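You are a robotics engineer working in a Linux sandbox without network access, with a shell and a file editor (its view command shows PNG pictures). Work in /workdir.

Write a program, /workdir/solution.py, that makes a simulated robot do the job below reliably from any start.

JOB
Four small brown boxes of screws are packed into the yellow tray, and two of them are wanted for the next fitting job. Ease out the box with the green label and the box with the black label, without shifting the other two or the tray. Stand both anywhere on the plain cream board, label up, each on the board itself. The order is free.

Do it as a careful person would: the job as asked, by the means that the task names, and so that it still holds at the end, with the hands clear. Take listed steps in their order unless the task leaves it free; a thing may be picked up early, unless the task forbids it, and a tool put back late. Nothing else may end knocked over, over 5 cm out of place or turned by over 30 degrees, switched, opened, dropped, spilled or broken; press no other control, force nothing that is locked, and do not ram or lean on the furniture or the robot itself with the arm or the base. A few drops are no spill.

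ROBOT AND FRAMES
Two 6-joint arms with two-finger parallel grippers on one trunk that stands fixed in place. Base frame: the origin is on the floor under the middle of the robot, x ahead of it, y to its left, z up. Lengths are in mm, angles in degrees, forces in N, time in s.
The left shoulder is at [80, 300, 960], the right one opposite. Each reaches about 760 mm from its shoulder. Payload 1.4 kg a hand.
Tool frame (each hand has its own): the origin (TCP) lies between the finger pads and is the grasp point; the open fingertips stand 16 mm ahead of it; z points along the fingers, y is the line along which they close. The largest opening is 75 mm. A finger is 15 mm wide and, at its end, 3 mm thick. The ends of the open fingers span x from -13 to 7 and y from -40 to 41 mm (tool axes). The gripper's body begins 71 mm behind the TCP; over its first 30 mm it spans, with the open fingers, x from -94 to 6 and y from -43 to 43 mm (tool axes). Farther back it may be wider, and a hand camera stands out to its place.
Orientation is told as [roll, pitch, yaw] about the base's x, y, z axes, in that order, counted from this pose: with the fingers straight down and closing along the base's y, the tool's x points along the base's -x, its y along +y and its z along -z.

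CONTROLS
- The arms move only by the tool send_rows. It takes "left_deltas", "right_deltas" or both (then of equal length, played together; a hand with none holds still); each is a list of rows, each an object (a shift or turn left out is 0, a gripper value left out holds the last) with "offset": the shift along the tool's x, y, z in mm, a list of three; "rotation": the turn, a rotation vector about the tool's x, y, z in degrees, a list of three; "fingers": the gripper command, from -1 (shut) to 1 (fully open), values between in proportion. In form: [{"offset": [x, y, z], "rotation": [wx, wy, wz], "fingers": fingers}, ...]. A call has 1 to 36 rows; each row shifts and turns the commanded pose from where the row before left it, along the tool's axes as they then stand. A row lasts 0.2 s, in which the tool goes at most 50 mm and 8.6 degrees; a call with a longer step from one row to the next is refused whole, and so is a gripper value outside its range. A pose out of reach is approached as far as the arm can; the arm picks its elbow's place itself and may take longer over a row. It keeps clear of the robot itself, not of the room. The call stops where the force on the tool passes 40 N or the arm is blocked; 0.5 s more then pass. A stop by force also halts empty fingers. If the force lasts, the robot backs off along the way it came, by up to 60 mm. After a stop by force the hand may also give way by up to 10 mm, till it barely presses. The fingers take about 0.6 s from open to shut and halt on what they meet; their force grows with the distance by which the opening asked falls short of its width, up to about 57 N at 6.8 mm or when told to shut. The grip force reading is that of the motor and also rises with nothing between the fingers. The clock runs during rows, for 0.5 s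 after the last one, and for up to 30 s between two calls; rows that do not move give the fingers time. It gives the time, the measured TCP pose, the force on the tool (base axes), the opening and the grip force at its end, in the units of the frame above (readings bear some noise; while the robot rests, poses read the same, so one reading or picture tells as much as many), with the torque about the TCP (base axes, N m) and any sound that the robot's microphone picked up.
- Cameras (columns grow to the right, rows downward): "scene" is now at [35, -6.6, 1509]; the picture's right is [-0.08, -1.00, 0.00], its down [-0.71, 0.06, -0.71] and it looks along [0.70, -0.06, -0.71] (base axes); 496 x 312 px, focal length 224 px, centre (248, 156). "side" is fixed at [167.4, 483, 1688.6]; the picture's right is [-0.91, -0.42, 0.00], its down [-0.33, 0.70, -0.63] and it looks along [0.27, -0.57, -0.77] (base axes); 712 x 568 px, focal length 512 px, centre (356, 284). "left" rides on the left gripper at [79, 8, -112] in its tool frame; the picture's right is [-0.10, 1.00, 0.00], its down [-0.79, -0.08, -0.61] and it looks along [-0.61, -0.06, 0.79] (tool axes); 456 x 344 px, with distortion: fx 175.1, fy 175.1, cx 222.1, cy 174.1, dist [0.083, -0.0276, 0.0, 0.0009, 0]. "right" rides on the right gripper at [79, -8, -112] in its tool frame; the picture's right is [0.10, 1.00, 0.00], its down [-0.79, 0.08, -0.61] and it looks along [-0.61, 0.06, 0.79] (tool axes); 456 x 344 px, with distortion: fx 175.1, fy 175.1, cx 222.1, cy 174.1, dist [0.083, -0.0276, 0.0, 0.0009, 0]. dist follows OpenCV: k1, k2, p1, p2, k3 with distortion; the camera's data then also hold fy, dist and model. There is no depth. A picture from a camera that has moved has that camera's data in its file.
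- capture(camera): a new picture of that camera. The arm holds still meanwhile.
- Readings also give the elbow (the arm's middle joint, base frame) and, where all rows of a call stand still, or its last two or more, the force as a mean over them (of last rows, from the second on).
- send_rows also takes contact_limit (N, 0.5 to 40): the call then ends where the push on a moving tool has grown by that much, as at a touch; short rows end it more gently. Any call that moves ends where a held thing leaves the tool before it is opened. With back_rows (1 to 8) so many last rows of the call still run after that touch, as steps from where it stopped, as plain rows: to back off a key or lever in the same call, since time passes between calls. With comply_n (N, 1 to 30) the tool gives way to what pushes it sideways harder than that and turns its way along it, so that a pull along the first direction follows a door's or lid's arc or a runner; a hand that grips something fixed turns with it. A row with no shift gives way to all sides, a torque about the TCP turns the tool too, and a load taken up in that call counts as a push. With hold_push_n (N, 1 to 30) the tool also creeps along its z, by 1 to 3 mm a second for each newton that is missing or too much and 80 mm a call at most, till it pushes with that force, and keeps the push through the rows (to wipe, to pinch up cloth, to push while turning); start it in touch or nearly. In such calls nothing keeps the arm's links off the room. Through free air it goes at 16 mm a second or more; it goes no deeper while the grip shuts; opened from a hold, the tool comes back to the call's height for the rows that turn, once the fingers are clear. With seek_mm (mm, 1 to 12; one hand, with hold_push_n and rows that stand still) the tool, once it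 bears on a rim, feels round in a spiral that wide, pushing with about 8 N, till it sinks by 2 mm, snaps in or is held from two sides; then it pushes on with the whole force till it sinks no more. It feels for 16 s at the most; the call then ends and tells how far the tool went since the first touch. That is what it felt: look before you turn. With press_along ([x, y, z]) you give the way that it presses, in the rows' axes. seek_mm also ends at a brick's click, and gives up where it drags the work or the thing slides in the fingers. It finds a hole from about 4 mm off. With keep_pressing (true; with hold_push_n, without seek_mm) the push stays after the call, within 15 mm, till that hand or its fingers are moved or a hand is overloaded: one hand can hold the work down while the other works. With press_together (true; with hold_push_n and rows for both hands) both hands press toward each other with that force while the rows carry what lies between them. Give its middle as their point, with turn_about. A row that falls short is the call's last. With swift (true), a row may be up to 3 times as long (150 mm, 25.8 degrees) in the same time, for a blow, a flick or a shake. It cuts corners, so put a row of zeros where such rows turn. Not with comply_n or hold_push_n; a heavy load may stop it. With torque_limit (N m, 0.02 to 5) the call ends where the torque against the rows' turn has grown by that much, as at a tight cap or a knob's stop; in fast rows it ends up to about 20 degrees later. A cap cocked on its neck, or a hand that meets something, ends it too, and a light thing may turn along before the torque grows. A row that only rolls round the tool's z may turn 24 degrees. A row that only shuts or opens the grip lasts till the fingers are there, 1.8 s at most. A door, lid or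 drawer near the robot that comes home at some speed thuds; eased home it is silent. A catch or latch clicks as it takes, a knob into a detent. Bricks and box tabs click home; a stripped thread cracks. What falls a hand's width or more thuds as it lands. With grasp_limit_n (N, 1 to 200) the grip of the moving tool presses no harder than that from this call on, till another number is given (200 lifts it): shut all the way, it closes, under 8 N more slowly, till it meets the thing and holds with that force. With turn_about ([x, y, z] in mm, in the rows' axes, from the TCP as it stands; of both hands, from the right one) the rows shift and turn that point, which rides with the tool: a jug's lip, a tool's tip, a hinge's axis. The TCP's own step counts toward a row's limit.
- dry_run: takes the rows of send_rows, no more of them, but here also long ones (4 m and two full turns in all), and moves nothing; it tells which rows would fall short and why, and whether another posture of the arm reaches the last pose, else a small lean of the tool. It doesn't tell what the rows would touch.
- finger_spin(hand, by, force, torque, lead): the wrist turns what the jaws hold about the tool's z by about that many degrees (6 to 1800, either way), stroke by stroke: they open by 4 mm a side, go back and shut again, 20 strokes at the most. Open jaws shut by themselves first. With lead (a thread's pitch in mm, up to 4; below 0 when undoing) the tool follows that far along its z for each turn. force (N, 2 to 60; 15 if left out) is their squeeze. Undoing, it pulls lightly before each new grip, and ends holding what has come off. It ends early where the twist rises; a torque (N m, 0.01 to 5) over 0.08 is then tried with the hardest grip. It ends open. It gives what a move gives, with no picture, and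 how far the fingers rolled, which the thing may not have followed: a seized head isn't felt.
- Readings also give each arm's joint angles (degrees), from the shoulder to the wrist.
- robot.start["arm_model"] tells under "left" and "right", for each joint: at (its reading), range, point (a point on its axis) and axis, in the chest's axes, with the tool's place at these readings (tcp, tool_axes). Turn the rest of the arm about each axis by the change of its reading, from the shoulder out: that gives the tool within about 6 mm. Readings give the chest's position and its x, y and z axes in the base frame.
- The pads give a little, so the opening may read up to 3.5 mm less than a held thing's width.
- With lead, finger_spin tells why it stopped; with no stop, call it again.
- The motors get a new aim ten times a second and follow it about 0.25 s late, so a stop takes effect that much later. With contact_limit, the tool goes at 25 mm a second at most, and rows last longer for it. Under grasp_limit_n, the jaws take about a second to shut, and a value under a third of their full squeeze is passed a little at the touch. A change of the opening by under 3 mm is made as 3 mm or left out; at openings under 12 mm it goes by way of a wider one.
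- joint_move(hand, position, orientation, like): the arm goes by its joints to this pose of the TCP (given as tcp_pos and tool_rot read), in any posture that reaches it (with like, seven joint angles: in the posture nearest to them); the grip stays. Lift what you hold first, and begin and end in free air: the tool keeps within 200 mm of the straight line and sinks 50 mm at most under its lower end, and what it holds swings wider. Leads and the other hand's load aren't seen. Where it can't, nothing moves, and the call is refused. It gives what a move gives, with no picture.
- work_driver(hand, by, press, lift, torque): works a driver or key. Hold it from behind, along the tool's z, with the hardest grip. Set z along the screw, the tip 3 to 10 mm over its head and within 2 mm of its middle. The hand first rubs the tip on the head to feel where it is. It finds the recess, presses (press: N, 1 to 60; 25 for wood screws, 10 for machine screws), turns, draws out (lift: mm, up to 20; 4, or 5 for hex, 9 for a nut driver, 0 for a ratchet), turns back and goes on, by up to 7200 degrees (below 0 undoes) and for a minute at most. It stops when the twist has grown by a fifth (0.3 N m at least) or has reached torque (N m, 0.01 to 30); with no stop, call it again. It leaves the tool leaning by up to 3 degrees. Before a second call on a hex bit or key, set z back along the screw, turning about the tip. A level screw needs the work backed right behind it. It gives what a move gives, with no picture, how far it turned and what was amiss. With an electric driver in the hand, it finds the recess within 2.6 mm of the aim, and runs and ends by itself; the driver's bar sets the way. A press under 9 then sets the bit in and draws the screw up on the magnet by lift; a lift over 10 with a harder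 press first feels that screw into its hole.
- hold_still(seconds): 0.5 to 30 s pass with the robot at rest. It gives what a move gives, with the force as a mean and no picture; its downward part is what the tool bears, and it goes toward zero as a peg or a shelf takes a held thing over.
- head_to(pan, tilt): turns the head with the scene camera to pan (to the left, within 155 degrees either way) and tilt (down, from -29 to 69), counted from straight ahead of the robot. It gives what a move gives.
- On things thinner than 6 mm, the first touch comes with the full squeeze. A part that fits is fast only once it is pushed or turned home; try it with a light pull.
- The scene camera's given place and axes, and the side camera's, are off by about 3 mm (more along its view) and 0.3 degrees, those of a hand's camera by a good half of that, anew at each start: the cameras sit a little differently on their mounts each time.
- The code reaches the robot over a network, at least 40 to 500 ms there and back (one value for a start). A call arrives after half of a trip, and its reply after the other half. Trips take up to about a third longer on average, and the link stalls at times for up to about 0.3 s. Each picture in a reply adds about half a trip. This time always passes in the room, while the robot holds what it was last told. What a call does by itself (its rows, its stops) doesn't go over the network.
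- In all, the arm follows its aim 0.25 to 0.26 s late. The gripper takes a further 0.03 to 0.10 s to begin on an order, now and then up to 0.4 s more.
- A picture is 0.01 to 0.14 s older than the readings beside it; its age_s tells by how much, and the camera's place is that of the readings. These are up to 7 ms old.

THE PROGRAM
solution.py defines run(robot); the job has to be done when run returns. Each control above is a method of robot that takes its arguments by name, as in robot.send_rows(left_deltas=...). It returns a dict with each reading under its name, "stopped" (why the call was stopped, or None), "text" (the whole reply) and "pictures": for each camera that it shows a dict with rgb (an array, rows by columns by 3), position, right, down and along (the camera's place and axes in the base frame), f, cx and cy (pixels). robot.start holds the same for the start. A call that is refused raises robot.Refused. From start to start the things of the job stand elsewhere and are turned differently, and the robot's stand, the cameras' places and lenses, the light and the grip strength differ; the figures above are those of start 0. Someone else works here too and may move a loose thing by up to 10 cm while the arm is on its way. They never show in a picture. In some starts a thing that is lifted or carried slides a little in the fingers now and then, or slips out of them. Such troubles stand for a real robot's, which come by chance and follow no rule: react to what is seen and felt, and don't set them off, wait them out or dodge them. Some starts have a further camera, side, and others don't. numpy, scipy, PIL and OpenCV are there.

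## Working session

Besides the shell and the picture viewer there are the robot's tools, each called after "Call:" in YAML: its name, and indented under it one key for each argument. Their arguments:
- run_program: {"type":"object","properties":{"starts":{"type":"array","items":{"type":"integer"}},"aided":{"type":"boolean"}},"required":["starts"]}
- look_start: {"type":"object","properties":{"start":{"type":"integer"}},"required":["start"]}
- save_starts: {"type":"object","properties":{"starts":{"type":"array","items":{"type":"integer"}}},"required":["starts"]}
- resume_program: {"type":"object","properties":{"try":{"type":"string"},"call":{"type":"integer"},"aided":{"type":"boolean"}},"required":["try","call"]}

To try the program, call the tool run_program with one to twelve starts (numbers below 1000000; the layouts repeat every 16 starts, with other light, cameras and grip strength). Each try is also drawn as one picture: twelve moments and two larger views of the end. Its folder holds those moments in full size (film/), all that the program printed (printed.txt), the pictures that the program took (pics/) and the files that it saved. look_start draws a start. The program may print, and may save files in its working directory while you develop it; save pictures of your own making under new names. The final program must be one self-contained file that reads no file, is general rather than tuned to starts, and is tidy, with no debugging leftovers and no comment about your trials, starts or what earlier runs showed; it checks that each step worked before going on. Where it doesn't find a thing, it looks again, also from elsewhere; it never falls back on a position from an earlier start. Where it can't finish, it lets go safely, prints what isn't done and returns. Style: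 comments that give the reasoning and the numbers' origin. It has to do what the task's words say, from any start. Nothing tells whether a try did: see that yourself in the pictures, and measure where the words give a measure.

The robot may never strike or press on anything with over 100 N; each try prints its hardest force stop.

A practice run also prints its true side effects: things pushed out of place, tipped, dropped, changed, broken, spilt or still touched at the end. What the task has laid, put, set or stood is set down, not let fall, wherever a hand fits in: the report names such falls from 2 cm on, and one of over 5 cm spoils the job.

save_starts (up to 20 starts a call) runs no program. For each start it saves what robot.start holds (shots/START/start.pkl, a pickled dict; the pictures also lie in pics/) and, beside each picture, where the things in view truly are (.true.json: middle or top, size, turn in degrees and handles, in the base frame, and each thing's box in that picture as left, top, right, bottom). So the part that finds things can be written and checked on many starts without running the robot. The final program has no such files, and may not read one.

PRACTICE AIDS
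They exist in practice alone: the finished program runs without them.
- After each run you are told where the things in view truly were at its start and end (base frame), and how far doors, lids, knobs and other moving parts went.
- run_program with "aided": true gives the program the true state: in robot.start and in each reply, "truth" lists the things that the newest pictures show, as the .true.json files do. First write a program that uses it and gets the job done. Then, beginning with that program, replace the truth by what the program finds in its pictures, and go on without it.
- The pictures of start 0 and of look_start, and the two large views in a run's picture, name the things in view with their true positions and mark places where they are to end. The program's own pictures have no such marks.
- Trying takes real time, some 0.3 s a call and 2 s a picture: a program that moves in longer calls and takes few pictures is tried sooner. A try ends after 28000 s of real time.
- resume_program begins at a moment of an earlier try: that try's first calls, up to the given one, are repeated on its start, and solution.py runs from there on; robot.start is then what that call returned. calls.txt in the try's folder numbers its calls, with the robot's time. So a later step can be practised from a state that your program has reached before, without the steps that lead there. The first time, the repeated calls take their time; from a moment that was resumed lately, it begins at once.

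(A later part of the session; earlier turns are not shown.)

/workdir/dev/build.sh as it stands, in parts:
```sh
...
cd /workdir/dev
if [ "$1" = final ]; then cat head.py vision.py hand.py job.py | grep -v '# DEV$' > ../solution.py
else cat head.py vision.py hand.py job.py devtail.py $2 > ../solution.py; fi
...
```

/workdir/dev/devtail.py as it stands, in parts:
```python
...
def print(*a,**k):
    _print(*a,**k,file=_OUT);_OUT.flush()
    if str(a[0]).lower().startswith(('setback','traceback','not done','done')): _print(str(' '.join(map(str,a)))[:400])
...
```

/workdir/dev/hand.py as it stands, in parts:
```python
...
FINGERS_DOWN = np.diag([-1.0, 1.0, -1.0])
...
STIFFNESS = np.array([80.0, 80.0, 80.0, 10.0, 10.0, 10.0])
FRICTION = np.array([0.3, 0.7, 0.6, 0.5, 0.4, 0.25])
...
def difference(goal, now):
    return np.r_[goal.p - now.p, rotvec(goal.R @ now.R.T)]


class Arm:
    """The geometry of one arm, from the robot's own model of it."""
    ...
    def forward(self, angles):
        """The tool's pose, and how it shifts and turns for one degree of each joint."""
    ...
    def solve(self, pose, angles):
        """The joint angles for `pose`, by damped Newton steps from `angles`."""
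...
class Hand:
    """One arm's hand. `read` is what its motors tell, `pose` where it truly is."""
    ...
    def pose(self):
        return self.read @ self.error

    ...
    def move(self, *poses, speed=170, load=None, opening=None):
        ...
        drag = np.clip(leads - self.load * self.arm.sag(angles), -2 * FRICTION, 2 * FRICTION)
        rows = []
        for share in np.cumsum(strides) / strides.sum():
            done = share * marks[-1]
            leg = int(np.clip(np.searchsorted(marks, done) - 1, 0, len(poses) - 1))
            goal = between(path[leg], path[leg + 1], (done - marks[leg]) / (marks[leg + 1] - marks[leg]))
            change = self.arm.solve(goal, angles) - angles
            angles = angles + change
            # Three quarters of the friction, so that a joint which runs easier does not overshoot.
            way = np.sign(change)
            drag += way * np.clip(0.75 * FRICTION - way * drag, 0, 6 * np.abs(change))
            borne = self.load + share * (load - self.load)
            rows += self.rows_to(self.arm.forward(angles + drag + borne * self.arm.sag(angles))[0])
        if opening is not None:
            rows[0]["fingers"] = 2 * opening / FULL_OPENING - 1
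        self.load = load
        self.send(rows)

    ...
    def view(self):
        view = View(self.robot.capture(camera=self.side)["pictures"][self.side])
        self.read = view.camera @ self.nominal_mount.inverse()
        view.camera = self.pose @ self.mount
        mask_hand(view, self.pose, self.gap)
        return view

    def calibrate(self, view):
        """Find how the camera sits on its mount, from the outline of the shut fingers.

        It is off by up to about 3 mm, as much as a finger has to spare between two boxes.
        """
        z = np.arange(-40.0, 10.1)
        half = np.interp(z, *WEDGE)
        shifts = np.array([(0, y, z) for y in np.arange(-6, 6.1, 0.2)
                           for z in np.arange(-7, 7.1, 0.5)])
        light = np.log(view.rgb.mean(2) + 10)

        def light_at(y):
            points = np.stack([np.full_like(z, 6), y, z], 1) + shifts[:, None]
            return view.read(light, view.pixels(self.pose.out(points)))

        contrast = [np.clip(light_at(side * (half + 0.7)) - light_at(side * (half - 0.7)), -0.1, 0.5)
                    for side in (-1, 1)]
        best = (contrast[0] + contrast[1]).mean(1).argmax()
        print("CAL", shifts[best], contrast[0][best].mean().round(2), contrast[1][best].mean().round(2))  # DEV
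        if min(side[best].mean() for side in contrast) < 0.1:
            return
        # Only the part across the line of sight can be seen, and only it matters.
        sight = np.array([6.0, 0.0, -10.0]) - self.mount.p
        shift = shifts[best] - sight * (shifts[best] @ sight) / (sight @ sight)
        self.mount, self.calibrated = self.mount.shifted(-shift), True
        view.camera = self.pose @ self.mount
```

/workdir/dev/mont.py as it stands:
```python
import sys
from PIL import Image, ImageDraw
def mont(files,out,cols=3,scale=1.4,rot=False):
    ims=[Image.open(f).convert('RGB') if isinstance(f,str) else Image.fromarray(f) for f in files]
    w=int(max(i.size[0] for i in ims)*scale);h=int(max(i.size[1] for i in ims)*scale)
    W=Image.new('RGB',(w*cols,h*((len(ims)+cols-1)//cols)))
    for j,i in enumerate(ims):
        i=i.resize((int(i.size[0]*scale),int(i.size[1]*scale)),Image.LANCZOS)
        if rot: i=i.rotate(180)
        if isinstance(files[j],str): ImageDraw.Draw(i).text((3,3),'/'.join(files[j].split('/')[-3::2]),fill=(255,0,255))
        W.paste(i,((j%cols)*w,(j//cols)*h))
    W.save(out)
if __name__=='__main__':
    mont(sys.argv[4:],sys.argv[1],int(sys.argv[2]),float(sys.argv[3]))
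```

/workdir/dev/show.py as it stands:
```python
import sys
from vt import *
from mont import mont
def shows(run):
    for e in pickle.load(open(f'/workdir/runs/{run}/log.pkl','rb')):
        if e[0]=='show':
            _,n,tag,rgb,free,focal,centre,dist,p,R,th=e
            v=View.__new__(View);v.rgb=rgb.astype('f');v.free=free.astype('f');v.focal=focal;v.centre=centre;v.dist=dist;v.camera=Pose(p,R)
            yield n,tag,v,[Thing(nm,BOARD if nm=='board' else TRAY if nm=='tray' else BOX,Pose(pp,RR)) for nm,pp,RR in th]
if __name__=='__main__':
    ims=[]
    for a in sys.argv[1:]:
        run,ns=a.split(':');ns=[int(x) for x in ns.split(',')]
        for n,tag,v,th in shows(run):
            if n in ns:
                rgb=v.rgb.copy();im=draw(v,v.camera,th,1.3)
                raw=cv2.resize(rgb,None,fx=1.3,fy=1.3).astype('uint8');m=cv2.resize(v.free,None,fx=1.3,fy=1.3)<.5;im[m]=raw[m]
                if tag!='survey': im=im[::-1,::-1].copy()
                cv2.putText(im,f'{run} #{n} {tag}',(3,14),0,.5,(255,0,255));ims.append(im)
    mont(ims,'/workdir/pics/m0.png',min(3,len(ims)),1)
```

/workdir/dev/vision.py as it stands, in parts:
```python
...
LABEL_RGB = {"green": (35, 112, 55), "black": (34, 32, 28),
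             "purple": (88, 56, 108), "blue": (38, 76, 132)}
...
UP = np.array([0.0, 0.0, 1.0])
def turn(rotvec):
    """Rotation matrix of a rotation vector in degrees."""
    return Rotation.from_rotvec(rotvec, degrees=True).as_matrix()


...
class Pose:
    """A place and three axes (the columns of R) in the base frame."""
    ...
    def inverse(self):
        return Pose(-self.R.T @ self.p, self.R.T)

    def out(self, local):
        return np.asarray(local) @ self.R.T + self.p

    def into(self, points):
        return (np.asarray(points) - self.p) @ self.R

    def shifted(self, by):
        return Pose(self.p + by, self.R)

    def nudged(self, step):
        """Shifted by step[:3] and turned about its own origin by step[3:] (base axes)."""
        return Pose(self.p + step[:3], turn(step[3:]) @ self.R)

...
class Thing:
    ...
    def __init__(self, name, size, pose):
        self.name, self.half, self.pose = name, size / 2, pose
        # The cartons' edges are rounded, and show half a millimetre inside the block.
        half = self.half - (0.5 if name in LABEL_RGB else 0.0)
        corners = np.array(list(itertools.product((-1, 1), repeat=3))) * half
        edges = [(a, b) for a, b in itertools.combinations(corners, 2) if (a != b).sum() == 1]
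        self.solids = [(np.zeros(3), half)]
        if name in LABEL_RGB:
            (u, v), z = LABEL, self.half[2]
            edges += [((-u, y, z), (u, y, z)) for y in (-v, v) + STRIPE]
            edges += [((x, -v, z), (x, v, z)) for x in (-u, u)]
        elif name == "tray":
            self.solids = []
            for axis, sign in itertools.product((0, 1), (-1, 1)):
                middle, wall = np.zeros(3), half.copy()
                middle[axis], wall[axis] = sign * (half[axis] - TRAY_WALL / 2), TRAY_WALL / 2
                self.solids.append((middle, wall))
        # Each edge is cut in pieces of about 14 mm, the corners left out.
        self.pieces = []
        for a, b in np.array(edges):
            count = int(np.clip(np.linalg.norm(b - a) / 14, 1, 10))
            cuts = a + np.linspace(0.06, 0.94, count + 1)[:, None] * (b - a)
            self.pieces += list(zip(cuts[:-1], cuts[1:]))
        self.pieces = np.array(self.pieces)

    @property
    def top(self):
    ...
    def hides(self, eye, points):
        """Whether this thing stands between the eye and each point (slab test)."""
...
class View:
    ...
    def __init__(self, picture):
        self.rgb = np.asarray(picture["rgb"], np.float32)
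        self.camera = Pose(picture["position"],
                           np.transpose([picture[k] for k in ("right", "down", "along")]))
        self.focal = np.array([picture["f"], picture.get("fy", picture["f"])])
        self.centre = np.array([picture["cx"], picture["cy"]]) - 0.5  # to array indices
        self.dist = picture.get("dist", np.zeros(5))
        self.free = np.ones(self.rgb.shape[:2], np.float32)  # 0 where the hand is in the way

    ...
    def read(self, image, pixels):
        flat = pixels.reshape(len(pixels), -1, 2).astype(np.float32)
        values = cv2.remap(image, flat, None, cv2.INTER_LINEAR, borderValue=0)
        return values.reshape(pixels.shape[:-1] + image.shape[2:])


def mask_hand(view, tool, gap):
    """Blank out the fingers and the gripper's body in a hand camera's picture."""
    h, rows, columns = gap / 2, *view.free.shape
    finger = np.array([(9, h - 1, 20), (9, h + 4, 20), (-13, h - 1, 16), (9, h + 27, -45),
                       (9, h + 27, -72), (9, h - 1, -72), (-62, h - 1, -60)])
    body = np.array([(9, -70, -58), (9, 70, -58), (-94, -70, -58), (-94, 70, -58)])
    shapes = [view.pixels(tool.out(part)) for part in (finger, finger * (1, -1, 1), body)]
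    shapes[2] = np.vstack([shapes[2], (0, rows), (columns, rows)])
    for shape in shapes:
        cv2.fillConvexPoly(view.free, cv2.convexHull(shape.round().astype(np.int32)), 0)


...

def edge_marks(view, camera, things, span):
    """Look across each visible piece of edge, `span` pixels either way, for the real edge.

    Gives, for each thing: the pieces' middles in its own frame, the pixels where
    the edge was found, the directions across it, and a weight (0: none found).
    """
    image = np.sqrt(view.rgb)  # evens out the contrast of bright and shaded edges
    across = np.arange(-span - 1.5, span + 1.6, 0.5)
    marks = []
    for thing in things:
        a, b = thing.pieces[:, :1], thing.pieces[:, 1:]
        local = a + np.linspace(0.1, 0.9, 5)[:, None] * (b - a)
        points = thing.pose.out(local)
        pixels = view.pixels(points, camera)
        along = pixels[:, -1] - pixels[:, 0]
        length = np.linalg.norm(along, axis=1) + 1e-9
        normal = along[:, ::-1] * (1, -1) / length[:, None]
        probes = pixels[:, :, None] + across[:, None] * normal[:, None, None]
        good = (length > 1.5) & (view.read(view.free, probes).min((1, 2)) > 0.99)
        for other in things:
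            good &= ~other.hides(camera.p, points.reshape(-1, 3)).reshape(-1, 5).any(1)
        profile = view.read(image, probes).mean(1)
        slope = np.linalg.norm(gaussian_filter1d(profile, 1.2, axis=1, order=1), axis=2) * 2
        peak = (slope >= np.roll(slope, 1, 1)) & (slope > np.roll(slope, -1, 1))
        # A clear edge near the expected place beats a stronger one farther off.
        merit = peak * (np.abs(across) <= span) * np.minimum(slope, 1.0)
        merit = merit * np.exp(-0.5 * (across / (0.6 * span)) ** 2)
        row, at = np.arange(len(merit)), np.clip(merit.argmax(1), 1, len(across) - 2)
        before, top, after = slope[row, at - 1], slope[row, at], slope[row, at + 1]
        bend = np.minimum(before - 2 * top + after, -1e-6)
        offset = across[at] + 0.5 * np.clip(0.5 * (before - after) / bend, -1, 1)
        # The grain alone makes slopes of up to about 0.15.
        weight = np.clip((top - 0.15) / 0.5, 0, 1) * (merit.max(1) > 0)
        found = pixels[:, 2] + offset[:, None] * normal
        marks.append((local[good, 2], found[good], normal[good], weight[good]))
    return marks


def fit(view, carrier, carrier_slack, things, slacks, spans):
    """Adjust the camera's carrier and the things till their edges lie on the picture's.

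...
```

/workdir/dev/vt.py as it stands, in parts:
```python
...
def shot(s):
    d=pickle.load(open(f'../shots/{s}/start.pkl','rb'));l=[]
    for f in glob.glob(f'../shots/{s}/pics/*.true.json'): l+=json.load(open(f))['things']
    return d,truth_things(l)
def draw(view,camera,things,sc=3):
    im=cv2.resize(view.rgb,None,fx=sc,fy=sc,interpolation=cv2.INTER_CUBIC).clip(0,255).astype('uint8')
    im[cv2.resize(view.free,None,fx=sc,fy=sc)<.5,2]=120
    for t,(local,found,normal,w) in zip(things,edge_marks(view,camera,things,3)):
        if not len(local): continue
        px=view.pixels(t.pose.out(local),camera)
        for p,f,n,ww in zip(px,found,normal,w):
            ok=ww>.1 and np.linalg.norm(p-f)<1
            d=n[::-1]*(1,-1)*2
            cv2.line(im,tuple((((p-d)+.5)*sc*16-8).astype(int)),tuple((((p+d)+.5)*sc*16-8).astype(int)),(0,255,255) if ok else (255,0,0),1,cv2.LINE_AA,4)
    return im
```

```bash
cd /workdir; grep -E "^\[" runs/006_start0/dev.txt | sed -n '3,48p' | cut -c1-100 | awk 'NR>8&&NR<19||NR>26&&NR<34||NR>38'; python3 - <<'E'
import pickle
log=pickle.load(open('runs/005_start6/log.pkl','rb'))
for e in log[1:]:
    if e[0]=='call' and e[3].get('stopped'): print(e[2]);print(e[3]['text'][300:])
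E
grep -E "^\[2[0-9]" runs/005_start6/dev.txt | cut -c1-110;  tail -5 runs/005_start6/calls.txt | cut -c1-200
```

```text
[11] t=21.3 r 3 rows [515.3, 84.7, 939.0] [0.1, -56.7, 39.9] F [-0.9, -0.2, 8.7] gap 0.0 43.9 
[12] t=22.6 r 3 rows [516.8, 86.0, 938.8] [0.2, -57.6, 39.9] F [0.5, 0.0, 8.3] gap 0.0 43.7 
[13] t=23.9 r 3 rows [519.0, 87.7, 938.7] [0.2, -58.3, 39.9] F [-1.0, -0.6, 8.3] gap 0.0 43.5 
[14] t=25.3 r 3 rows [521.6, 89.7, 938.2] [0.2, -59.5, 39.8] F [0.1, -0.3, 8.5] gap 0.0 43.4 
[15] t=26.6 r 3 rows [523.9, 91.2, 937.6] [0.2, -60.4, 39.8] F [-0.7, -0.2, 8.9] gap 0.0 43.3 
[16] t=27.9 r 3 rows [525.8, 93.7, 937.2] [0.2, -61.3, 39.9] F [-0.2, -1.6, 10.3] gap 0.0 43.5 
[17] t=29.3 r 3 rows [526.6, 94.0, 937.1] [0.2, -61.5, 39.8] F [-1.2, -0.8, 10.5] gap 0.0 43.0 
[18] t=30.6 r 3 rows [526.9, 94.6, 936.8] [0.5, -61.9, 39.5] F [-1.4, -0.3, 12.0] gap 0.0 43.9 
[19] t=33.8 r 12 rows [526.2, 92.5, 997.4] [0.3, -60.4, 40.0] F [-0.9, -2.3, -2.9] gap 0.0 43.5 
[20] t=37.4 r 14 rows [489.9, 59.1, 990.5] [-0.1, -45.3, 39.8] F [-7.1, -7.7, -2.7] gap 0.0 43.4 
[29] t=48.0 r 1 rows [514.1, 82.4, 938.8] [-0.1, -56.7, 40.0] F [-0.7, -0.7, 8.1] gap 0.0 43.8 
[30] t=49.0 r 1 rows [516.0, 85.1, 938.2] [-0.1, -57.8, 40.1] F [0.4, -0.3, 8.9] gap 0.0 43.5 
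[31] t=49.9 r 1 rows [518.8, 86.9, 938.2] [-0.1, -58.8, 40.0] F [-1.3, -1.2, 9.8] gap 0.0 43.2 
[32] t=50.8 r 1 rows [521.0, 88.4, 937.9] [-0.1, -59.7, 40.0] F [-0.4, 0.0, 9.2] gap 0.0 43.5 
[33] t=51.8 r 1 rows [522.9, 90.0, 937.8] [-0.1, -60.4, 40.0] F [-2.0, -1.6, 8.3] gap 0.0 43.0 
[34] t=52.7 r 1 rows [525.3, 92.5, 937.2] [-0.1, -61.5, 40.0] F [-0.6, 0.3, 9.9] gap 0.0 43.3 
[35] t=54.2 r 1 rows [529.7, 94.9, 944.4] [0.3, -63.7, 39.3] F [0.5, 0.6, 0.6] gap 0.0 43.9 STOP sto
[41] t=69.2 r 8 rows [507.0, 78.1, 939.5] [-0.2, -52.3, 40.7] F [0.7, 1.1, 7.6] gap 0.0 43.3 
[42] t=71.5 r 8 rows [509.9, 81.1, 939.1] [-0.2, -53.8, 40.7] F [0.9, 0.3, 8.3] gap 0.0 42.8 
[43] t=73.9 r 8 rows [513.2, 84.0, 938.5] [-0.3, -55.3, 40.7] F [-1.2, -0.2, 9.3] gap 0.0 43.7 
[44] t=76.2 r 8 rows [516.3, 86.8, 938.2] [-0.3, -56.8, 40.8] F [0.2, 0.0, 9.5] gap 0.0 43.1 
[45] t=78.6 r 8 rows [519.6, 89.7, 937.3] [-0.3, -58.4, 40.8] F [-0.2, -0.5, 11.0] gap 0.0 44.0 
[46] t=81.4 r 8 rows [527.3, 94.4, 946.5] [-0.6, -61.7, 40.8] F [0.2, 0.1, 0.3] gap 0.0 44.3 STOP st
[47] t=84.2 r 10 rows [525.3, 92.5, 1001.0] [-0.6, -59.1, 40.9] F [-0.5, -1.1, -3.0] gap 0.0 43.8 
[48] t=87.2 r 11 rows [415.5, -32.1, 985.5] [0.0, -42.7, 37.1] F [0.7, -0.1, 1.9] gap 0.0 43.1 
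{'right_deltas': [{'offset': [-4.8025855638748, 1.6335774864278392, -4.003452270569085], 'rotation': [0.1945970716393008, -1.5324786991906443, 1.0319075334323864]}, {'offset': [-0.35741379360069914, 5.25725829331293, -0.0011258760357009123], 'rotation': [-0.22809009850851666, -0.8673586584168262, 0.429320216702223]}, {'offset': [-0.15496038239871268, 2.627912004926131, 0.006914761701949601], 'rotation': [-0.11389758454257158, -0.43262821717752087, 0.21538446754503915]}]}

right_tcp_pos: [425.9, 177.9, 983.1]
right_tool_rot: [2.8, -48.7, 36.0]
right_contact_force: [-1.5, -3.6, -1.9]
right_wrist_torque: [0.04, -0.15, -0.02]
right_finger_gap: 59.0
right_finger_force: 31.4
right_joint angles: [54.8, 43.7, 0.0, 54.5, 34.1, 101.3, 12.5]
right_elbow: [177.1, -135.0, 1150.8]
right joints allow a turn about the tool's z of: [100.0, -130.0]
chest position: [-0.2, 0.0, 960.0]
chest axes: [[1.0, 0.0, 0.0], [0.0, 1.0, 0.0], [0.0, 0.0, 1.0]]
head pan, tilt: [-3.0, 50.0]
stops so far: 1
stopped in row 3 (right hand): the arm was blocked; the commanded pose is now the measured one
[20] t=29.3 r 3 rows [482.8, -243.4, 971.7] [0.2, -50.8, 2.1] F [0.6, 0.3, -7.8] gap 59.0 31.2 
[21] t=31.6 r 8 rows [480.7, -244.2, 1040.4] [0.7, -50.1, 1.6] F [-1.5, 0.6, -11.0] gap 59.0 30.7 
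[23] t=37.5 r 23 rows [433.5, 170.6, 997.8] [2.0, -49.0, 36.6] F [-6.4, -9.2, -9.7] gap 59.0 31.1 
[25] t=39.6 r 3 rows [425.9, 177.9, 983.1] [2.8, -48.7, 36.0] F [-1.5, -3.6, -1.9] gap 59.0 31.4 STOP stopped 
23 37.5 s send_rows
24 37.7 s capture
25 39.6 s send_rows
26 39.8 s capture
27 40.0 s capture
```

```bash
cd /workdir/dev; cat > t6.py <<'E'
import sys,pickle
from vision import *
exec(open('hand.py').read())
np.set_printoptions(precision=2,suppress=True,linewidth=200)
for run in sys.argv[1:]:
    log=pickle.load(open(f'../runs/{run}/log.pkl','rb'))
    st=log[0][3];A=Arm(st,'right')
    rd=lambda r:Pose(r['right_tcp_pos'],Rotation.from_euler('xyz',r['right_tool_rot'],degrees=True).as_matrix()@FINGERS_DOWN)
    aim=rd(st);n=0;D=[];L=[];W=[];nstop=0
    for e in log[1:]:
        if e[0]!='call': continue
        n+=1;_,name,kw,r=e
        if name=='send_rows' and 'right_deltas' in kw:
            for row in kw['right_deltas']: aim=aim@Pose(row.get('offset',[0,0,0]),turn(row.get('rotation',[0,0,0])))
            q=np.array(r['right_joint angles'])[A.used];qc=A.solve(aim,A.solve(aim,q))
            J=A.forward(q)[1];tau=-(np.degrees(J[:3].T)/1000@r['right_contact_force']+J[3:].T@r['right_wrist_torque'])
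            lw=np.degrees(tau/STIFFNESS);est=A.forward(q+lw)[0]
            if r['stopped']: print(run,n,'after stop: lead from wrench',lw,est.p-rd(r).p);aim=rd(r);nstop+=1;continue
            if nstop==0: D.append(difference(est,aim));L.append(qc-q);W.append(lw)
    D,L,W=map(np.array,(D,L,W))
    print(run,len(D),'mean',D.mean(0),'sd',D.std(0),'slope',(L*W).sum(0)/(L*L).sum(0))
E
python3 t6.py 004_start0 004_start1 005_start2 005_start3 005_start4 005_start6 005_start7 006_start0
```

```text
004_start0 32 mean [-7.19 -5.1  -9.38 -1.97  2.26 -0.02] sd [20.78 12.31 25.62  4.1   6.46  0.64] slope [ 0.44  0.62  0.89 -0.08 -0.05  0.79]
004_start1 37 mean [ 0.24 -2.83 -0.73 -1.05 -0.12  0.02] sd [15.02 10.38 16.01  3.03  4.64  0.59] slope [ 0.52  0.84  1.07  0.91 -0.07  0.62]
005_start2 59 after stop: lead from wrench [ 0.24 -0.68 -1.46 -6.85 -0.87  0.85] [21.5  14.12 35.92]
005_start2 32 mean [ 1.85 -1.24  2.64  0.07 -0.7  -0.19] sd [17.09 17.32 31.15  6.21  5.92  0.67] slope [0.42 0.79 1.21 0.61 0.79 0.6 ]
005_start3 22 after stop: lead from wrench [ 0.12  0.   -0.22 -1.57 -0.06  0.03] [4.98 1.57 6.36]
005_start3 11 mean [ 1.09 -0.07  2.18 -0.17 -0.62  0.11] sd [23.53  5.76 23.48  1.29  7.5   0.65] slope [0.67 0.73 1.03 0.71 0.04 0.72]
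005_start4 32 mean [-4.69 -3.03 -3.53 -0.68  0.94  0.02] sd [23.39 10.62 34.1   4.27  8.05  0.57] slope [0.8  0.68 0.8  0.01 0.21 0.75]
005_start6 25 after stop: lead from wrench [ 0.44 -0.64 -0.92 -5.13 -1.48  0.7 ] [ 2.72 21.23 26.69]
005_start6 13 mean [-3.84  2.52  3.47  1.38  0.53 -0.1 ] sd [16.94 10.22 29.77  4.67  5.97  0.56] slope [0.83 1.01 1.35 1.53 0.46 0.28]
005_start7 33 mean [-5.12 -6.84 -6.12 -1.85  1.2  -0.28] sd [24.64 14.86 30.66  4.96  7.77  0.52] slope [0.51 0.72 0.42 1.07 0.58 0.28]
006_start0 35 after stop: lead from wrench [-0.05  0.35  0.39  1.98 -0.02  0.  ] [ -5.28  -4.33 -13.3 ]
006_start0 46 after stop: lead from wrench [ 0.03  0.2   0.2   1.12 -0.06 -0.09] [-3.36 -2.31 -7.48]
006_start0 56 after stop: lead from wrench [ 0.18  0.85  0.53  0.56 -0.61  0.27] [ -6.41  -0.77 -10.89]
006_start0 34 mean [-2.94 -2.12 -1.11 -0.54  0.51 -0.07] sd [11.29 11.56 18.72  3.57  3.78  0.44] slope [1.45 1.01 1.07 1.11 0.69 0.53]
```

```bash
cd /workdir/dev; cp vision.py vision_v1.py; python3 - <<'E'
s=open('vision.py').read()
a=s.index("def edge_marks")
s=s[:a]+'''def edge_marks(view, camera, things, span):
    """Look across each visible piece of edge, `span` pixels either way, for the real edge.

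    Gives, for each thing: the pieces' middles in its own frame, the pixels where the edge
    was found, the directions across it, the pieces' weights and how clear the edge was (0..1).
    """
    across = np.arange(-span - 1.5, span + 1.6, 0.5)
    marks = []
    for thing in things:
        a, b = thing.pieces[:, :1], thing.pieces[:, 1:]
        local = a + np.linspace(0.1, 0.9, 5)[:, None] * (b - a)
        points = thing.pose.out(local)
        pixels = view.pixels(points, camera)
        along = pixels[:, -1] - pixels[:, 0]
        length = np.linalg.norm(along, axis=1) + 1e-9
        normal = along[:, ::-1] * (1, -1) / length[:, None]
        probes = pixels[:, :, None] + across[:, None] * normal[:, None, None]
        good = (length > 1.5) & (view.read(view.free, probes).min((1, 2)) > 0.99)
        # Seen at under 15 degrees, the lines of a label run together and match anything.
        eye = thing.pose.into(camera.p) - UP * thing.half[2]
        good &= ~thing.printed | (eye[2] > 0.26 * np.linalg.norm(eye))
        for other in things if good.any() else ():
            good &= ~other.hides(camera.p, points.reshape(-1, 3)).reshape(-1, 5).any(1)
        profile = view.read(view.root, probes).mean(1)
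        slope = np.linalg.norm(gaussian_filter1d(profile, 1.2, axis=1, order=1), axis=2) * 2
        peak = (slope >= np.roll(slope, 1, 1)) & (slope > np.roll(slope, -1, 1))
        # A clear edge near the expected place beats a stronger one farther off.
        merit = peak * (np.abs(across) <= span) * np.minimum(slope, 1.0)
        merit = merit * np.exp(-0.5 * (across / (0.6 * span)) ** 2)
        row, at = np.arange(len(merit)), np.clip(merit.argmax(1), 1, len(across) - 2)
        before, top, after = slope[row, at - 1], slope[row, at], slope[row, at + 1]
        bend = np.minimum(before - 2 * top + after, -1e-6)
        offset = across[at] + 0.5 * np.clip(0.5 * (before - after) / bend, -1, 1)
        # The grain alone makes slopes of up to about 0.15.
        clear = np.clip((top - 0.15) / 0.5, 0, 1) * (merit.max(1) > 0)
        found = pixels[:, 2] + offset[:, None] * normal
        weight = np.clip(length / 12, 0.5, 2.5)
        marks.append([part[good] for part in (local[:, 2], found, normal, weight, clear)])
    return marks


def fit(view, carrier, carrier_slack, things, slacks, spans):
    """Adjust the camera's carrier and the things till their edges lie on the picture's.

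    A slack is the expected error of a pose, as six numbers (mm along and degrees about the
    base axes); 0 holds that number fixed. Gives the carrier's pose, the things, and for each
    thing how much of its edges was matched and how much was in view.
    """
    slack = np.array([carrier_slack, *slacks], float)
    loose = np.argwhere(slack > 0)
    steps = np.zeros_like(slack)

    def placed():
        return (carrier.nudged(steps[0]) @ view.mount,
                [t.at(t.pose.nudged(step)) if step.any() else t
                 for t, step in zip(things, steps[1:])])

    def misses(marks):
        camera, moved = placed()
        return [((view.pixels(t.pose.out(local), camera) - found) * normal).sum(1)
                for t, (local, found, normal, _, _) in zip(moved, marks)]

    for span in spans:
        marks = edge_marks(view, *placed(), span)
        trust = np.concatenate([weight * clear for *_, weight, clear in marks])
        miss = np.concatenate(misses(marks))
        jacobian = np.zeros((len(miss), len(loose)))
        for column, (i, j) in enumerate(loose):
            steps[i, j] += 0.01
            jacobian[:, column] = (np.concatenate(misses(marks)) - miss) / 0.01
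            steps[i, j] -= 0.01
        prior, change = 1 / slack[slack > 0] ** 2, np.zeros(len(loose))
        scale = 0.25 * span
        for _ in range(6):  # reweighting lets wrongly matched pieces drop out
            weight = trust / (scale ** 2 + (miss + jacobian @ change) ** 2)
            change = -np.linalg.solve((jacobian.T * weight) @ jacobian + np.diag(prior),
                                      jacobian.T @ (weight * miss) + prior * steps[slack > 0])
        steps[slack > 0] += change
    marks = edge_marks(view, *placed(), 3)
    tally = [(weight[(np.abs(miss) < 1.2) & (clear > 0.1)].sum(), weight.sum())
             for miss, (*_, weight, clear) in zip(misses(marks), marks)]
    return carrier.nudged(steps[0]), placed()[1], np.array(tally)
'''
s=s.replace('''        self.free = np.ones''','''        self.root = np.sqrt(self.rgb)  # evens out the contrast of bright and shaded edges
        self.mount = Pose(np.zeros(3), np.eye(3))  # the camera in the frame of what carries it
        self.free = np.ones''')
s=s.replace('''        self.pieces = []
        for a, b in np.array(edges):
''','''        pieces, printed = [], []
        for number, (a, b) in enumerate(np.array(edges)):
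''').replace('''            self.pieces += list(zip(cuts[:-1], cuts[1:]))
        self.pieces = np.array(self.pieces)
''','''            pieces += list(zip(cuts[:-1], cuts[1:]))
            printed += [number >= 12] * count
        self.pieces, self.printed = np.array(pieces), np.array(printed)
''')
open('vision.py','w').write(s)
s=open('show.py').read()
s=s.replace("v.camera=Pose(p,R)","v.camera=Pose(p,R);v.root=np.sqrt(v.rgb);v.mount=Pose(np.zeros(3),np.eye(3))")
open('show.py','w').write(s)
s=open('vt.py').read()
s=s.replace("(local,found,normal,w)","(local,found,normal,_,w)").replace("np.linalg.norm(p-f)<1\n","np.linalg.norm(p-f)<1.2\n")
open('vt.py','w').write(s)
E
cat > t7.py <<'E'
# recover the hand pose from random perturbations, on logged views
from show import *
from multiprocessing import Pool
d,_=shot(0);exec(open('hand.py').read())
class R: start=d
MOUNT=Hand(R,'right').mount
SL=[6,6,6,2,2,2];SP=[14,12,10,8,6,4,3]
def one(v,pose,th): return fit(v,pose,SL,th,[[0]*6]*len(th),SP)
def job(a):
    run,n,v,th=a;v.mount=MOUNT;pose=v.camera@MOUNT.inverse();rng=np.random.default_rng(n)
    ref,_,t0=fit(v,pose,SL,th,[[0]*6]*len(th),[4,3,3]);out=[];t=time.time()
    for k in range(8):
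        p,_,tl=one(v,ref.nudged(rng.normal(size=6)*[7,7,5,1.2,1.2,1.5]),th)
        out.append((np.linalg.norm(p.p-ref.p),tl[:,0].sum()/tl[:,1].sum()))
    return run,n,pose.p,t0.sum(0),np.array(out),(time.time()-t)/8
if __name__=='__main__':
    A=[(run,n,v,th) for run in sys.argv[1:] for n,tag,v,th in shows(run) if tag=='look']
    res=Pool().map(job,A)
    for where,f in (('tray',lambda p:p[1]<-100),('board',lambda p:p[1]>=-100)):
        r=[x for x in res if f(x[2])];o=np.vstack([x[4] for x in r]);ok=o[:,0]<2.5
        print(where,len(r),'conv',ok.mean().round(2),'share ref pct',np.percentile([x[3][0]/x[3][1] for x in r],[0,5,50])*100,'share wrong(>5mm) pct',np.percentile(o[o[:,0]>5,1],[50,90,99,100])*100,'t',np.mean([x[5] for x in r]).round(3))
    for x in res:
        o=x[4];sh=x[3][0]/x[3][1]
        if sh<.75 or ((o[:,0]>4)&(o[:,1]>sh-.05)).any(): print(x[0],x[1],x[2],round(sh,2),x[3],o[:,0],o[:,1]*100)
E
nproc; OMP_NUM_THREADS=1 python3 t7.py 004_start0 004_start1 005_start2 005_start4 005_start7
```

```text
2
tray 78 conv 0.42 share ref pct [79.4 83.2 88.4] share wrong(>5mm) pct [56.9 69.2 83.2 89.2] t 0.073
board 33 conv 0.39 share ref pct [30.4 79.5 99. ] share wrong(>5mm) pct [ 65.9  92.4 100.  100. ] t 0.054
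004_start0 10 [504.9 118.7 988.8] 0.74 [20.8 28.1] [ 8.2  4.6  9.1  4.4 12.2 10.7  4.   4.1] [ 75.9 100.  100.  100.   80.9 100.  100.  100. ]
004_start1 2 [ 410.6 -301.5 1029.7] 0.88 [179.6 205. ] [0.2 0.3 0.4 0.4 1.  4.6 0.3 0.2] [86.6 88.6 89.3 89.3 92.3 87.5 88.9 87.6]
004_start1 14 [405.4 127.5 986.3] 1.0 [27.2 27.2] [12.7  1.6  9.6 10.6  0.7  6.7  2.1 11. ] [ 74.5 100.  100.   69.3 100.   73.7 100.   67.2]
004_start1 18 [407.  128.1 966.3] 1.0 [28.8 28.8] [6.2 0.3 7.  1.6 1.2 0.6 7.5 1.4] [100.  100.   72.1 100.  100.  100.  100.  100. ]
004_start1 33 [396.5   8.3 974.1] 0.9 [54.3 60.2] [0.1 7.1 6.3 0.2 4.2 7.7 6.2 6.5] [90.2 62.9 67.5 90.2 94.  75.9 70.4 66.4]
005_start2 2 [ 415.9 -259.6 1033.8] 0.9 [180.6 199.9] [0.1 0.1 0.1 0.1 0.3 6.2 3.  0. ] [89.  90.3 90.3 90.3 91.4 89.2 60.8 90.3]
005_start2 12 [405.6 173.4 982.1] 1.0 [26.5 26.5] [ 3.8  7.9 16.9  1.6  3.   8.5  4.5  7. ] [100.  100.   40.2 100.  100.   75.2 100.   72.3]
005_start2 14 [406.2 175.6 981.3] 1.0 [26.1 26.1] [13.   1.6 10.2 10.8  0.7  6.8  2.6 11.3] [ 66.4 100.  100.   67.9 100.   75.9 100.   73. ]
005_start4 11 [525.9  95.3 976.4] 1.0 [30. 30.] [4.2 1.7 5.8 2.3 7.6 5.9 3.2 9. ] [100.  100.   64.4 100.   68.9  64.5 100.   70.6]
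005_start4 13 [522.4  96.8 966.8] 1.0 [29.4 29.4] [22.3  6.9  2.5  8.1  5.3  6.9  7.4  2. ] [ 72.3  72.6 100.   60.9 100.   65.9  63.4 100. ]
005_start4 15 [523.8 102.6 967.5] 1.0 [30.7 30.7] [11.5 13.   0.3  7.2  6.7  8.4  9.8  5.2] [ 71.5  63.5 100.   83.4  72.1  64.1  66.8 100. ]
005_start4 28 [ 537.2 -219.7 1028.2] 0.83 [ 91.1 109.4] [14.8  6.6 15.3 15.9 15.3 13.6  0.2 11.1] [81.5 73.2 64.5 70.2 74.9 50.5 83.3 56.2]
005_start4 30 [519.4  -1.2 979.6] 0.3 [25.5 84. ] [19.6  8.7  2.   2.1 16.4  3.   9.2  7.6] [65.8 41.3 42.8 28.2 81.9 44.7 55.9 41.9]
005_start7 2 [ 465.2 -253.4 1034.4] 0.85 [175.7 207.9] [4.5 0.1 0.1 0.1 0.5 4.7 3.7 0.1] [66.1 84.5 84.7 84.5 85.1 80.9 54.  84.5]
005_start7 10 [508.2 140.3 984.7] 1.0 [29.5 29.5] [ 7.1  8.4  7.6  1.2 13.6 11.   0.2  0.5] [ 55.7  62.4  91.6 100.   90.3 100.  100.  100. ]
005_start7 12 [ 513.2  150.7 1002.5] 1.0 [26.1 26.1] [ 3.   6.7 16.8  2.   7.6  3.1  3.8  6.2] [100.  100.   33.9 100.   55.4 100.  100.   81. ]
005_start7 14 [510.4 149.1 967. ] 1.0 [29.8 29.8] [11.2  2.5 14.1 11.8  1.2  0.6  7.1 11.6] [ 81.1 100.  100.   71.3 100.  100.   93.2  61.7]
005_start7 17 [ 472.2 -170.4 1039.4] 0.89 [158.3 178.6] [ 0.   5.3 30.7  0.   4.9  5.2  0.   0. ] [88.9 88.6 47.6 88.6 82.1 88.1 88.9 88.9]
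005_start7 24 [ 523.7 -175.8 1017.6] 0.85 [ 94.2 110.7] [11.2  7.6 13.2  7.   2.5 16.3  3.2 12.8] [77.1 75.7 64.1 80.7 85.8 65.7 80.1 63.7]
```

```bash
cd /workdir/dev; python3 - <<'E'
s=open('vision.py').read()
s=s.replace('''        """Shifted by step[:3] and turned about its own origin by step[3:] (base axes)."""
        return Pose(self.p + step[:3], turn(step[3:]) @ self.R)''','''        """Shifted by step[:3] and turned by step[3:], along and about its own axes."""
        return self @ Pose(step[:3], turn(step[3:]))''')
s=s.replace('''        good = (length > 1.5) & (view.read(view.free, probes).min((1, 2)) > 0.99)
        # Seen at under 15 degrees, the lines of a label run together and match anything.
        eye = thing.pose.into(camera.p) - UP * thing.half[2]
        good &= ~thing.printed | (eye[2] > 0.26 * np.linalg.norm(eye))
''','''        # The hand lies at tool x under 10 and cannot hide what is on the camera's side of that.
        in_front = view.mount.out(camera.into(points[:, 2]))[:, 0] > 10
        free = view.read(view.free, probes).min((1, 2))
        good = (length > 1.5) & (free > np.where(in_front, 0.49, 0.99))
        # A label's lines are 7 mm apart; seen at a slant they run together and match anything.
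        sideways = np.cross(UP, (b - a)[:, 0] / np.linalg.norm(b - a, axis=2))
        apart = view.pixels(thing.pose.out(local[:, 2] + 7 * sideways), camera) - pixels[:, 2]
        good &= ~thing.printed | (np.abs((apart * normal).sum(1)) > 0.8 + 0.4 * span)
''')
s=s.replace("cv2.fillConvexPoly(view.free, cv2.convexHull(shape.round().astype(np.int32)), 0)","cv2.fillConvexPoly(view.free, cv2.convexHull(shape.round().astype(np.int32)), 0.5)")
s=s.replace("  # 0 where the hand is in the way","  # 0.5: the hand, 0: a held box")
a=s.index("def fit(")
s=s[:a]+'''def fit(view, carrier, things, slacks, spans, tries=1):
    """Adjust the camera's carrier and the things till their edges lie on the picture's.

    `slacks` has the expected error of the carrier and of each thing, as six numbers (mm along
    and degrees about its own axes); 0 holds that number fixed. Further tries begin from
    scattered poses, since an edge that is far off locks on to its neighbour. Gives the carrier's
    pose, the things, and for each thing how much of its edges matched and how much is in view.
    """
    slack = np.array(slacks, float)
    loose = slack > 0

    def placed(values):
        steps = np.zeros_like(slack)
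        steps[loose] = values * slack[loose]
        return (carrier.nudged(steps[0]) @ view.mount,
                [t.at(t.pose.nudged(step)) if step.any() else t for t, step in zip(things, steps[1:])])

    def misses(values, marks):
        camera, moved = placed(values)
        return [((view.pixels(t.pose.out(local), camera) - found) * normal).sum(1)
                for t, (local, found, normal, _, _) in zip(moved, marks)]

    def settle(values):
        for span in spans:
            marks = edge_marks(view, *placed(values), span)
            trust = np.concatenate([weight * clear for *_, weight, clear in marks])
            miss = np.concatenate(misses(values, marks))
            unit = np.eye(len(values))
            rates = np.transpose([(np.concatenate(misses(values + 0.01 * row, marks)) - miss) / 0.01
                                  for row in unit])
            change = np.zeros(len(values))
            for _ in range(6):  # reweighting lets wrongly matched pieces drop out
                weight = trust / ((0.25 * span) ** 2 + (miss + rates @ change) ** 2)
                change = -np.linalg.solve((rates.T * weight) @ rates + unit,
                                          rates.T @ (weight * miss) + values)
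            values = values + change
        marks = edge_marks(view, *placed(values), 3)
        tally = np.array([(weight[(np.abs(miss) < 1.2) & (clear > 0.1)].sum(), weight.sum())
                          for miss, (*_, weight, clear) in zip(misses(values, marks), marks)])
        matched, in_view = tally.sum(0)
        return matched - 0.5 * (in_view - matched) - 0.5 * values @ values, values, tally

    guesses = np.random.default_rng(0).normal(size=(tries, loose.sum()))
    guesses[0] = 0
    _, values, tally = max(map(settle, guesses), key=lambda result: result[0])
    camera, moved = placed(values)
    return camera @ view.mount.inverse(), moved, tally
'''
open('vision.py','w').write(s)
s=open('hand.py').read()
s=s.replace('''        view.camera = self.pose @ self.mount
        mask_hand''','''        view.camera, view.mount = self.pose @ self.mount, self.mount
        mask_hand''').replace('''self.mount.shifted(-shift), True
        view.camera = self.pose @ self.mount''','''self.mount.shifted(-shift), True
        view.camera, view.mount = self.pose @ self.mount, self.mount''')
s=s.replace('''            # Three quarters of the friction, so that a joint which runs easier does not overshoot.
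            way = np.sign(change)
            drag += way * np.clip(0.75 * FRICTION - way * drag, 0, 6 * np.abs(change))
''','''            # Three quarters of the friction, so that a joint which runs easier does not overshoot.
            # What it proved to need beyond that is kept for small corrections, and fades on the way.
            way = np.sign(change)
            drag += way * np.clip(0.75 * FRICTION - way * drag, -0.15 * np.abs(change), 6 * np.abs(change))
''')
open('hand.py','w').write(s)
E
cat > t7.py <<'E'
# recover the hand pose from random perturbations, on logged views
from show import *
from multiprocessing import Pool
d,_=shot(0);exec(open('hand.py').read())
class R: start=d
MOUNT=Hand(R,'right').mount
SL=[7,7,7,1.5,1.5,1.5];SP=[12,9,6,4,3]
def job(a):
    run,n,v,th=a;v.mount=MOUNT;pose=v.camera@MOUNT.inverse();rng=np.random.default_rng(n)
    Z=[[0]*6]*len(th)
    ref,_,t0=fit(v,pose,th,[SL]+Z,[4,3,3]);out=[];t=time.time()
    for k in range(3):
        p,_,tl=fit(v,ref.nudged(rng.normal(size=6)*[5,7,5,1,1,1]),th,[SL]+Z,SP,16)
        out.append((np.linalg.norm(p.p-ref.p),tl[:,0].sum()/tl[:,1].sum()))
    return run,n,pose.p,t0.sum(0),np.array(out),(time.time()-t)/3
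if __name__=='__main__':
    A=[(run,n,v,th) for run in sys.argv[1:] for n,tag,v,th in shows(run) if tag=='look'][::2]
    res=Pool().map(job,A)
    for where,f in (('tray',lambda p:p[1]<-100),('board',lambda p:p[1]>=-100)):
        r=[x for x in res if f(x[2])];o=np.vstack([x[4] for x in r]);ok=o[:,0]<2.5
        print(where,len(r),'conv',ok.mean().round(2),'share ref pct',np.percentile([x[3][0]/x[3][1] for x in r],[0,5,50])*100,'t',np.mean([x[5] for x in r]).round(3))
    for x in res:
        o=x[4];sh=x[3][0]/x[3][1]
        if sh<.75 or (o[:,0]>2.5).any(): print(x[0],x[1],x[2],round(sh,2),x[3],o[:,0],o[:,1]*100)
E
OMP_NUM_THREADS=1 python3 t7.py 004_start0 004_start1 005_start2 005_start4 005_start7
```

```text
tray 40 conv 0.79 share ref pct [82.4 83.7 89.7] t 0.942
board 16 conv 0.48 share ref pct [74.5 80.1 98.5] t 0.668
004_start0 6 [ 521.  -292.   950.6] 0.91 [111.6 122.8] [ 0.2 11.4  0. ] [92.3 66.4 91.4]
004_start0 10 [504.9 118.7 988.8] 0.75 [21.4 28.7] [4.5 4.1 4.2] [100. 100. 100.]
004_start0 14 [501.7 119.1 968.3] 1.0 [31. 31.] [16.7  4.   7.9] [ 85.6 100.  100. ]
004_start0 17 [ 468.7 -209.6 1043.6] 0.88 [156.2 177.3] [ 0.2  0.3 12.8] [87.5 90.3 71.4]
004_start0 19 [ 523.7 -217.9  972.5] 0.88 [111.4 127.2] [0.  0.  4.5] [87.6 88.3 72.1]
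004_start1 2 [ 410.6 -301.5 1029.7] 0.88 [179.6 205. ] [5.1 4.6 0.4] [89.  88.3 89.3]
004_start1 4 [ 472.  -297.4  984.6] 0.89 [168.2 189.9] [12.1  0.7  0.1] [65.5 80.  88.6]
004_start1 6 [ 472.4 -301.3  964.6] 0.93 [142.1 152.6] [ 0.3 13.5  0.6] [89.9 66.4 88. ]
004_start1 8 [ 475.1 -299.8  968.8] 0.94 [153.1 163.5] [ 0.8  0.8 13. ] [78.2 88.8 65.9]
004_start1 14 [405.4 127.5 986.3] 1.0 [27.2 27.2] [8.3 3.4 6.3] [100. 100. 100.]
004_start1 18 [407.  128.1 966.3] 1.0 [28.8 28.8] [2.2 5.2 1.1] [100. 100. 100.]
004_start1 23 [ 473.1 -227.3  987.5] 0.88 [133.1 150.5] [0.  0.  2.9] [88.4 89.5 77.6]
004_start1 25 [ 474.4 -227.3  963.6] 0.93 [112.1 121.1] [0.8 7.3 0.8] [94.7 68.  94.7]
004_start1 31 [396.9   8.9 974.6] 0.93 [57.1 61.2] [5.5 0.1 5.5] [74.1 93.2 75.2]
004_start1 35 [402.9  10.3 966.4] 0.9 [58.  64.2] [8.1 0.9 0.8] [79.  87.8 88.9]
005_start2 6 [ 480.4 -251.6  953.7] 0.97 [138.  142.7] [0.7 7.8 0.4] [80.6 72.8 86.8]
005_start2 10 [409.6 168.9 983.5] 1.0 [28.1 28.1] [4.3 0.6 3.6] [100. 100. 100.]
005_start2 14 [406.2 175.6 981.3] 1.0 [26.1 26.1] [7.9 3.2 6.4] [100. 100. 100.]
005_start2 17 [ 436.1 -165.4 1043.3] 0.88 [150.9 171.7] [ 0.2  0.2 13.5] [89.2 89.2 68.5]
005_start2 19 [ 480.7 -177.1  990.6] 0.86 [123.6 143.7] [0.  0.  7.9] [86.1 86.1 75. ]
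005_start2 23 [ 481.7 -177.9  954.1] 0.9 [82.2 90.9] [0.2 0.1 5.6] [92.3 90.5 80.3]
005_start2 25 [ 481.7 -177.7  954.2] 0.9 [80.7 89.8] [0.1 9.8 0.3] [91.1 68.4 93.7]
005_start2 27 [ 481.7 -177.8  954.1] 0.9 [80.6 89.7] [3.4 3.  0. ] [83.9 75.5 89.9]
005_start4 4 [ 533.3 -295.5  987.4] 0.87 [162.7 187.6] [7.  0.1 0.1] [58.2 84.4 86.8]
005_start4 6 [ 536.  -294.7  951.3] 0.82 [103.5 125.5] [ 0.9 10.5  0.5] [87.  64.  77.7]
005_start4 9 [ 536.9 -292.7 1023.6] 0.85 [117.7 138.7] [ 2.6  1.4 19.5] [90.  83.1 56. ]
005_start4 13 [522.4  96.8 966.8] 1.0 [29.4 29.4] [22.6  3.7  2.1] [ 87.8 100.  100. ]
005_start4 25 [ 535.5 -220.4  950.7] 0.98 [86.2 88.3] [ 0.  10.5  0.3] [97.6 63.7 94.7]
005_start4 28 [ 537.2 -219.7 1028.2] 0.83 [ 91.1 109.4] [1.4 2.4 6.3] [80.9 89.  63.9]
005_start7 6 [ 525.1 -250.7  949.9] 0.88 [106.6 121.7] [ 0.2 11.   0.3] [89.8 72.4 80.9]
005_start7 10 [508.2 140.3 984.7] 1.0 [29.4 29.4] [3.3 0.4 3. ] [100. 100. 100.]
005_start7 14 [510.4 149.1 967. ] 1.0 [29.8 29.8] [12.6  3.8  8.3] [100. 100. 100.]
005_start7 17 [ 472.2 -170.4 1039.4] 0.89 [162.  181.1] [ 0.1  0.1 12.9] [89.1 89.1 65.4]
```

```bash
cd /workdir/dev; cat > t8.py <<'E'
from show import *
from collections import defaultdict
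d,_=shot(0);exec(open('hand.py').read())
class R: start=d
MOUNT=Hand(R,'right').mount
S=defaultdict(list)
for run in sys.argv[1:]:
  for n,tag,v,th in shows(run):
    if tag=='held': continue
    if tag=='look': v.mount=MOUNT
    for t,(local,found,normal,w,clear) in zip(th,edge_marks(v,v.camera,th,3)):
        if not len(local): continue
        px=v.pixels(t.pose.out(local));ok=(np.abs(((px-found)*normal).sum(1))<1.2)
        for l,f,nn,o,c,p in zip(local,found,normal,ok,clear,px):
            h=t.half;at=np.abs(np.abs(l)-h)<0.6
            kind='box' if t.name in LABEL_RGB else t.name
            inward=np.zeros(3)
            if at.sum()==1:
                ax=0 if abs(abs(l[0])-27.5)<.01 else 1
                if ax==1 and 0<l[1]<12: cat='stripe';inward[1]=1 if l[1]<5 else -1
                else: cat='label'+'xy'[ax];inward[ax]=np.sign(l[ax])
            elif at[2]:
                ax=0 if at[0] else 1
                eye=t.pose.into(v.camera.p);near=np.sign(l[ax])*eye[ax]>h[ax]
                if l[2]>0: cat='top'+('near' if near else 'far')+'xy'[ax];inward[ax]=-np.sign(l[ax])
                else: cat='foot'+'xy'[ax];inward[2]=1
            else: cat='vert';inward[1]=-np.sign(l[1])
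            s=np.sign((v.pixels(t.pose.out(l+inward))-p)@nn)
            a=v.read(v.root,np.array([[f+s*1.5*nn,f-s*1.5*nn]]))[0]
            S[tag,kind,cat].append((o and c>.1,(a[0]-a[1]).mean(),((f-p)@nn)*s,np.linalg.norm(t.pose.out(l)-v.camera.p)/v.focal[0]))
for k in sorted(S):
    a=np.array(S[k]);m=a[:,0]>0
    if m.sum()>20: print(*k,len(a),'match %.2f'%m.mean(),'pos %.2f'%(a[m,1]>0).mean(),'step %.1f'%np.median(a[m,1]),'offs mm %.2f'%np.median((a[:,2]*a[:,3])[np.abs(a[:,2])<2.5]))
E
python3 t8.py 004_start0 004_start1 005_start2 005_start4 005_start5 005_start6 005_start7 005_start3
```

```text
look board footx 265 match 0.39 pos 0.06 step -1.3 offs mm -0.86
look board footy 154 match 0.77 pos 0.02 step -1.1 offs mm 0.51
look board topfarx 266 match 0.88 pos 1.00 step 3.0 offs mm 0.07
look board topfary 200 match 0.94 pos 1.00 step 3.4 offs mm -0.08
look board topnearx 285 match 0.38 pos 0.90 step 5.0 offs mm -0.97
look board topneary 292 match 0.86 pos 0.99 step 6.5 offs mm 0.16
look board vert 66 match 0.70 pos 0.11 step -2.5 offs mm 0.26
look box footx 1095 match 0.82 pos 0.27 step -0.4 offs mm 0.06
look box footy 934 match 0.76 pos 0.20 step -0.8 offs mm 0.06
look box labelx 801 match 0.68 pos 0.50 step 0.0 offs mm -0.32
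look box labely 1622 match 0.87 pos 0.72 step 1.4 offs mm -0.25
look box stripe 1752 match 0.97 pos 0.79 step 2.0 offs mm -0.03
look box topfarx 1165 match 0.84 pos 0.52 step 0.5 offs mm -0.12
look box topfary 2070 match 0.85 pos 0.78 step 1.9 offs mm -0.20
look box topnearx 1123 match 0.74 pos 0.69 step 1.0 offs mm -0.24
look box topneary 1148 match 0.80 pos 0.99 step 3.0 offs mm -0.33
look box vert 2096 match 0.86 pos 0.81 step 2.2 offs mm -0.05
look tray footx 72 match 0.86 pos 0.06 step -0.5 offs mm -0.41
look tray topfarx 238 match 0.36 pos 0.57 step 0.1 offs mm 1.26
look tray topfary 372 match 0.65 pos 0.44 step -0.4 offs mm 0.60
look tray topnearx 191 match 0.72 pos 0.04 step -2.3 offs mm 0.01
look tray topneary 129 match 0.67 pos 0.33 step -2.3 offs mm -0.14
look tray vert 60 match 0.42 pos 0.20 step -0.9 offs mm 0.18
survey board footx 165 match 0.93 pos 0.02 step -2.3 offs mm 0.38
survey board footy 80 match 0.70 pos 0.46 step -4.8 offs mm 0.20
survey board topfarx 176 match 0.94 pos 0.98 step 3.0 offs mm -0.38
survey board topfary 309 match 0.97 pos 0.99 step 5.4 offs mm -0.47
survey board topnearx 168 match 0.90 pos 0.99 step 6.1 offs mm -0.61
survey board topneary 50 match 0.46 pos 0.91 step 5.9 offs mm -1.71
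survey board vert 41 match 0.85 pos 0.20 step -2.0 offs mm -0.66
survey box footx 288 match 1.00 pos 0.13 step -0.5 offs mm 0.13
survey box footy 338 match 0.90 pos 0.34 step -1.2 offs mm -0.26
survey box labely 199 match 1.00 pos 0.63 step 0.9 offs mm 0.37
survey box stripe 205 match 1.00 pos 0.59 step 0.2 offs mm 0.07
survey box topfarx 288 match 1.00 pos 0.82 step 2.0 offs mm -0.56
survey box topfary 432 match 0.99 pos 0.81 step 3.6 offs mm -0.61
survey box topnearx 288 match 1.00 pos 1.00 step 1.0 offs mm -0.95
survey box topneary 432 match 1.00 pos 0.98 step 2.7 offs mm -0.77
survey box vert 622 match 0.94 pos 0.68 step 1.2 offs mm -0.64
survey tray footx 180 match 0.86 pos 0.08 step -0.5 offs mm 0.51
survey tray footy 160 match 0.98 pos 0.61 step 0.4 offs mm 0.99
survey tray topfarx 180 match 0.42 pos 0.04 step -1.6 offs mm 4.84
survey tray topfary 210 match 0.45 pos 0.03 step -3.0 offs mm 4.56
survey tray topnearx 180 match 0.92 pos 0.35 step -0.4 offs mm 0.15
survey tray topneary 150 match 0.95 pos 0.17 step -1.7 offs mm 0.31
survey tray vert 105 match 0.84 pos 0.26 step -0.9 offs mm 0.42
```

```bash
cd /workdir/dev; cat > t9.py <<'E'
from show import *
d,_=shot(0);exec(open('hand.py').read())
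class R: start=d
MOUNT=Hand(R,'right').mount
ims=[]
for a in sys.argv[1:]:
  run,m=a.split(':')
  for n,tag,v,th in shows(run):
    if n==int(m):
        v.mount=MOUNT
        v.free[v.free<.5]=.5
        p,th,tl=fit(v,v.camera@MOUNT.inverse(),th,[[5,5,5,1,1,1]]+[[1,1,0,0,0,1]]*len(th),[4,3,2,2])
        im=draw(v,p@MOUNT,th,3)[::-1,::-1]
        ims.append(im[280:900,100:1300].copy())
mont(ims,'/workdir/pics/m0.png',1,1)
E
python3 t9.py 004_start0:3 004_start0:27
```

```text
(no output)
```

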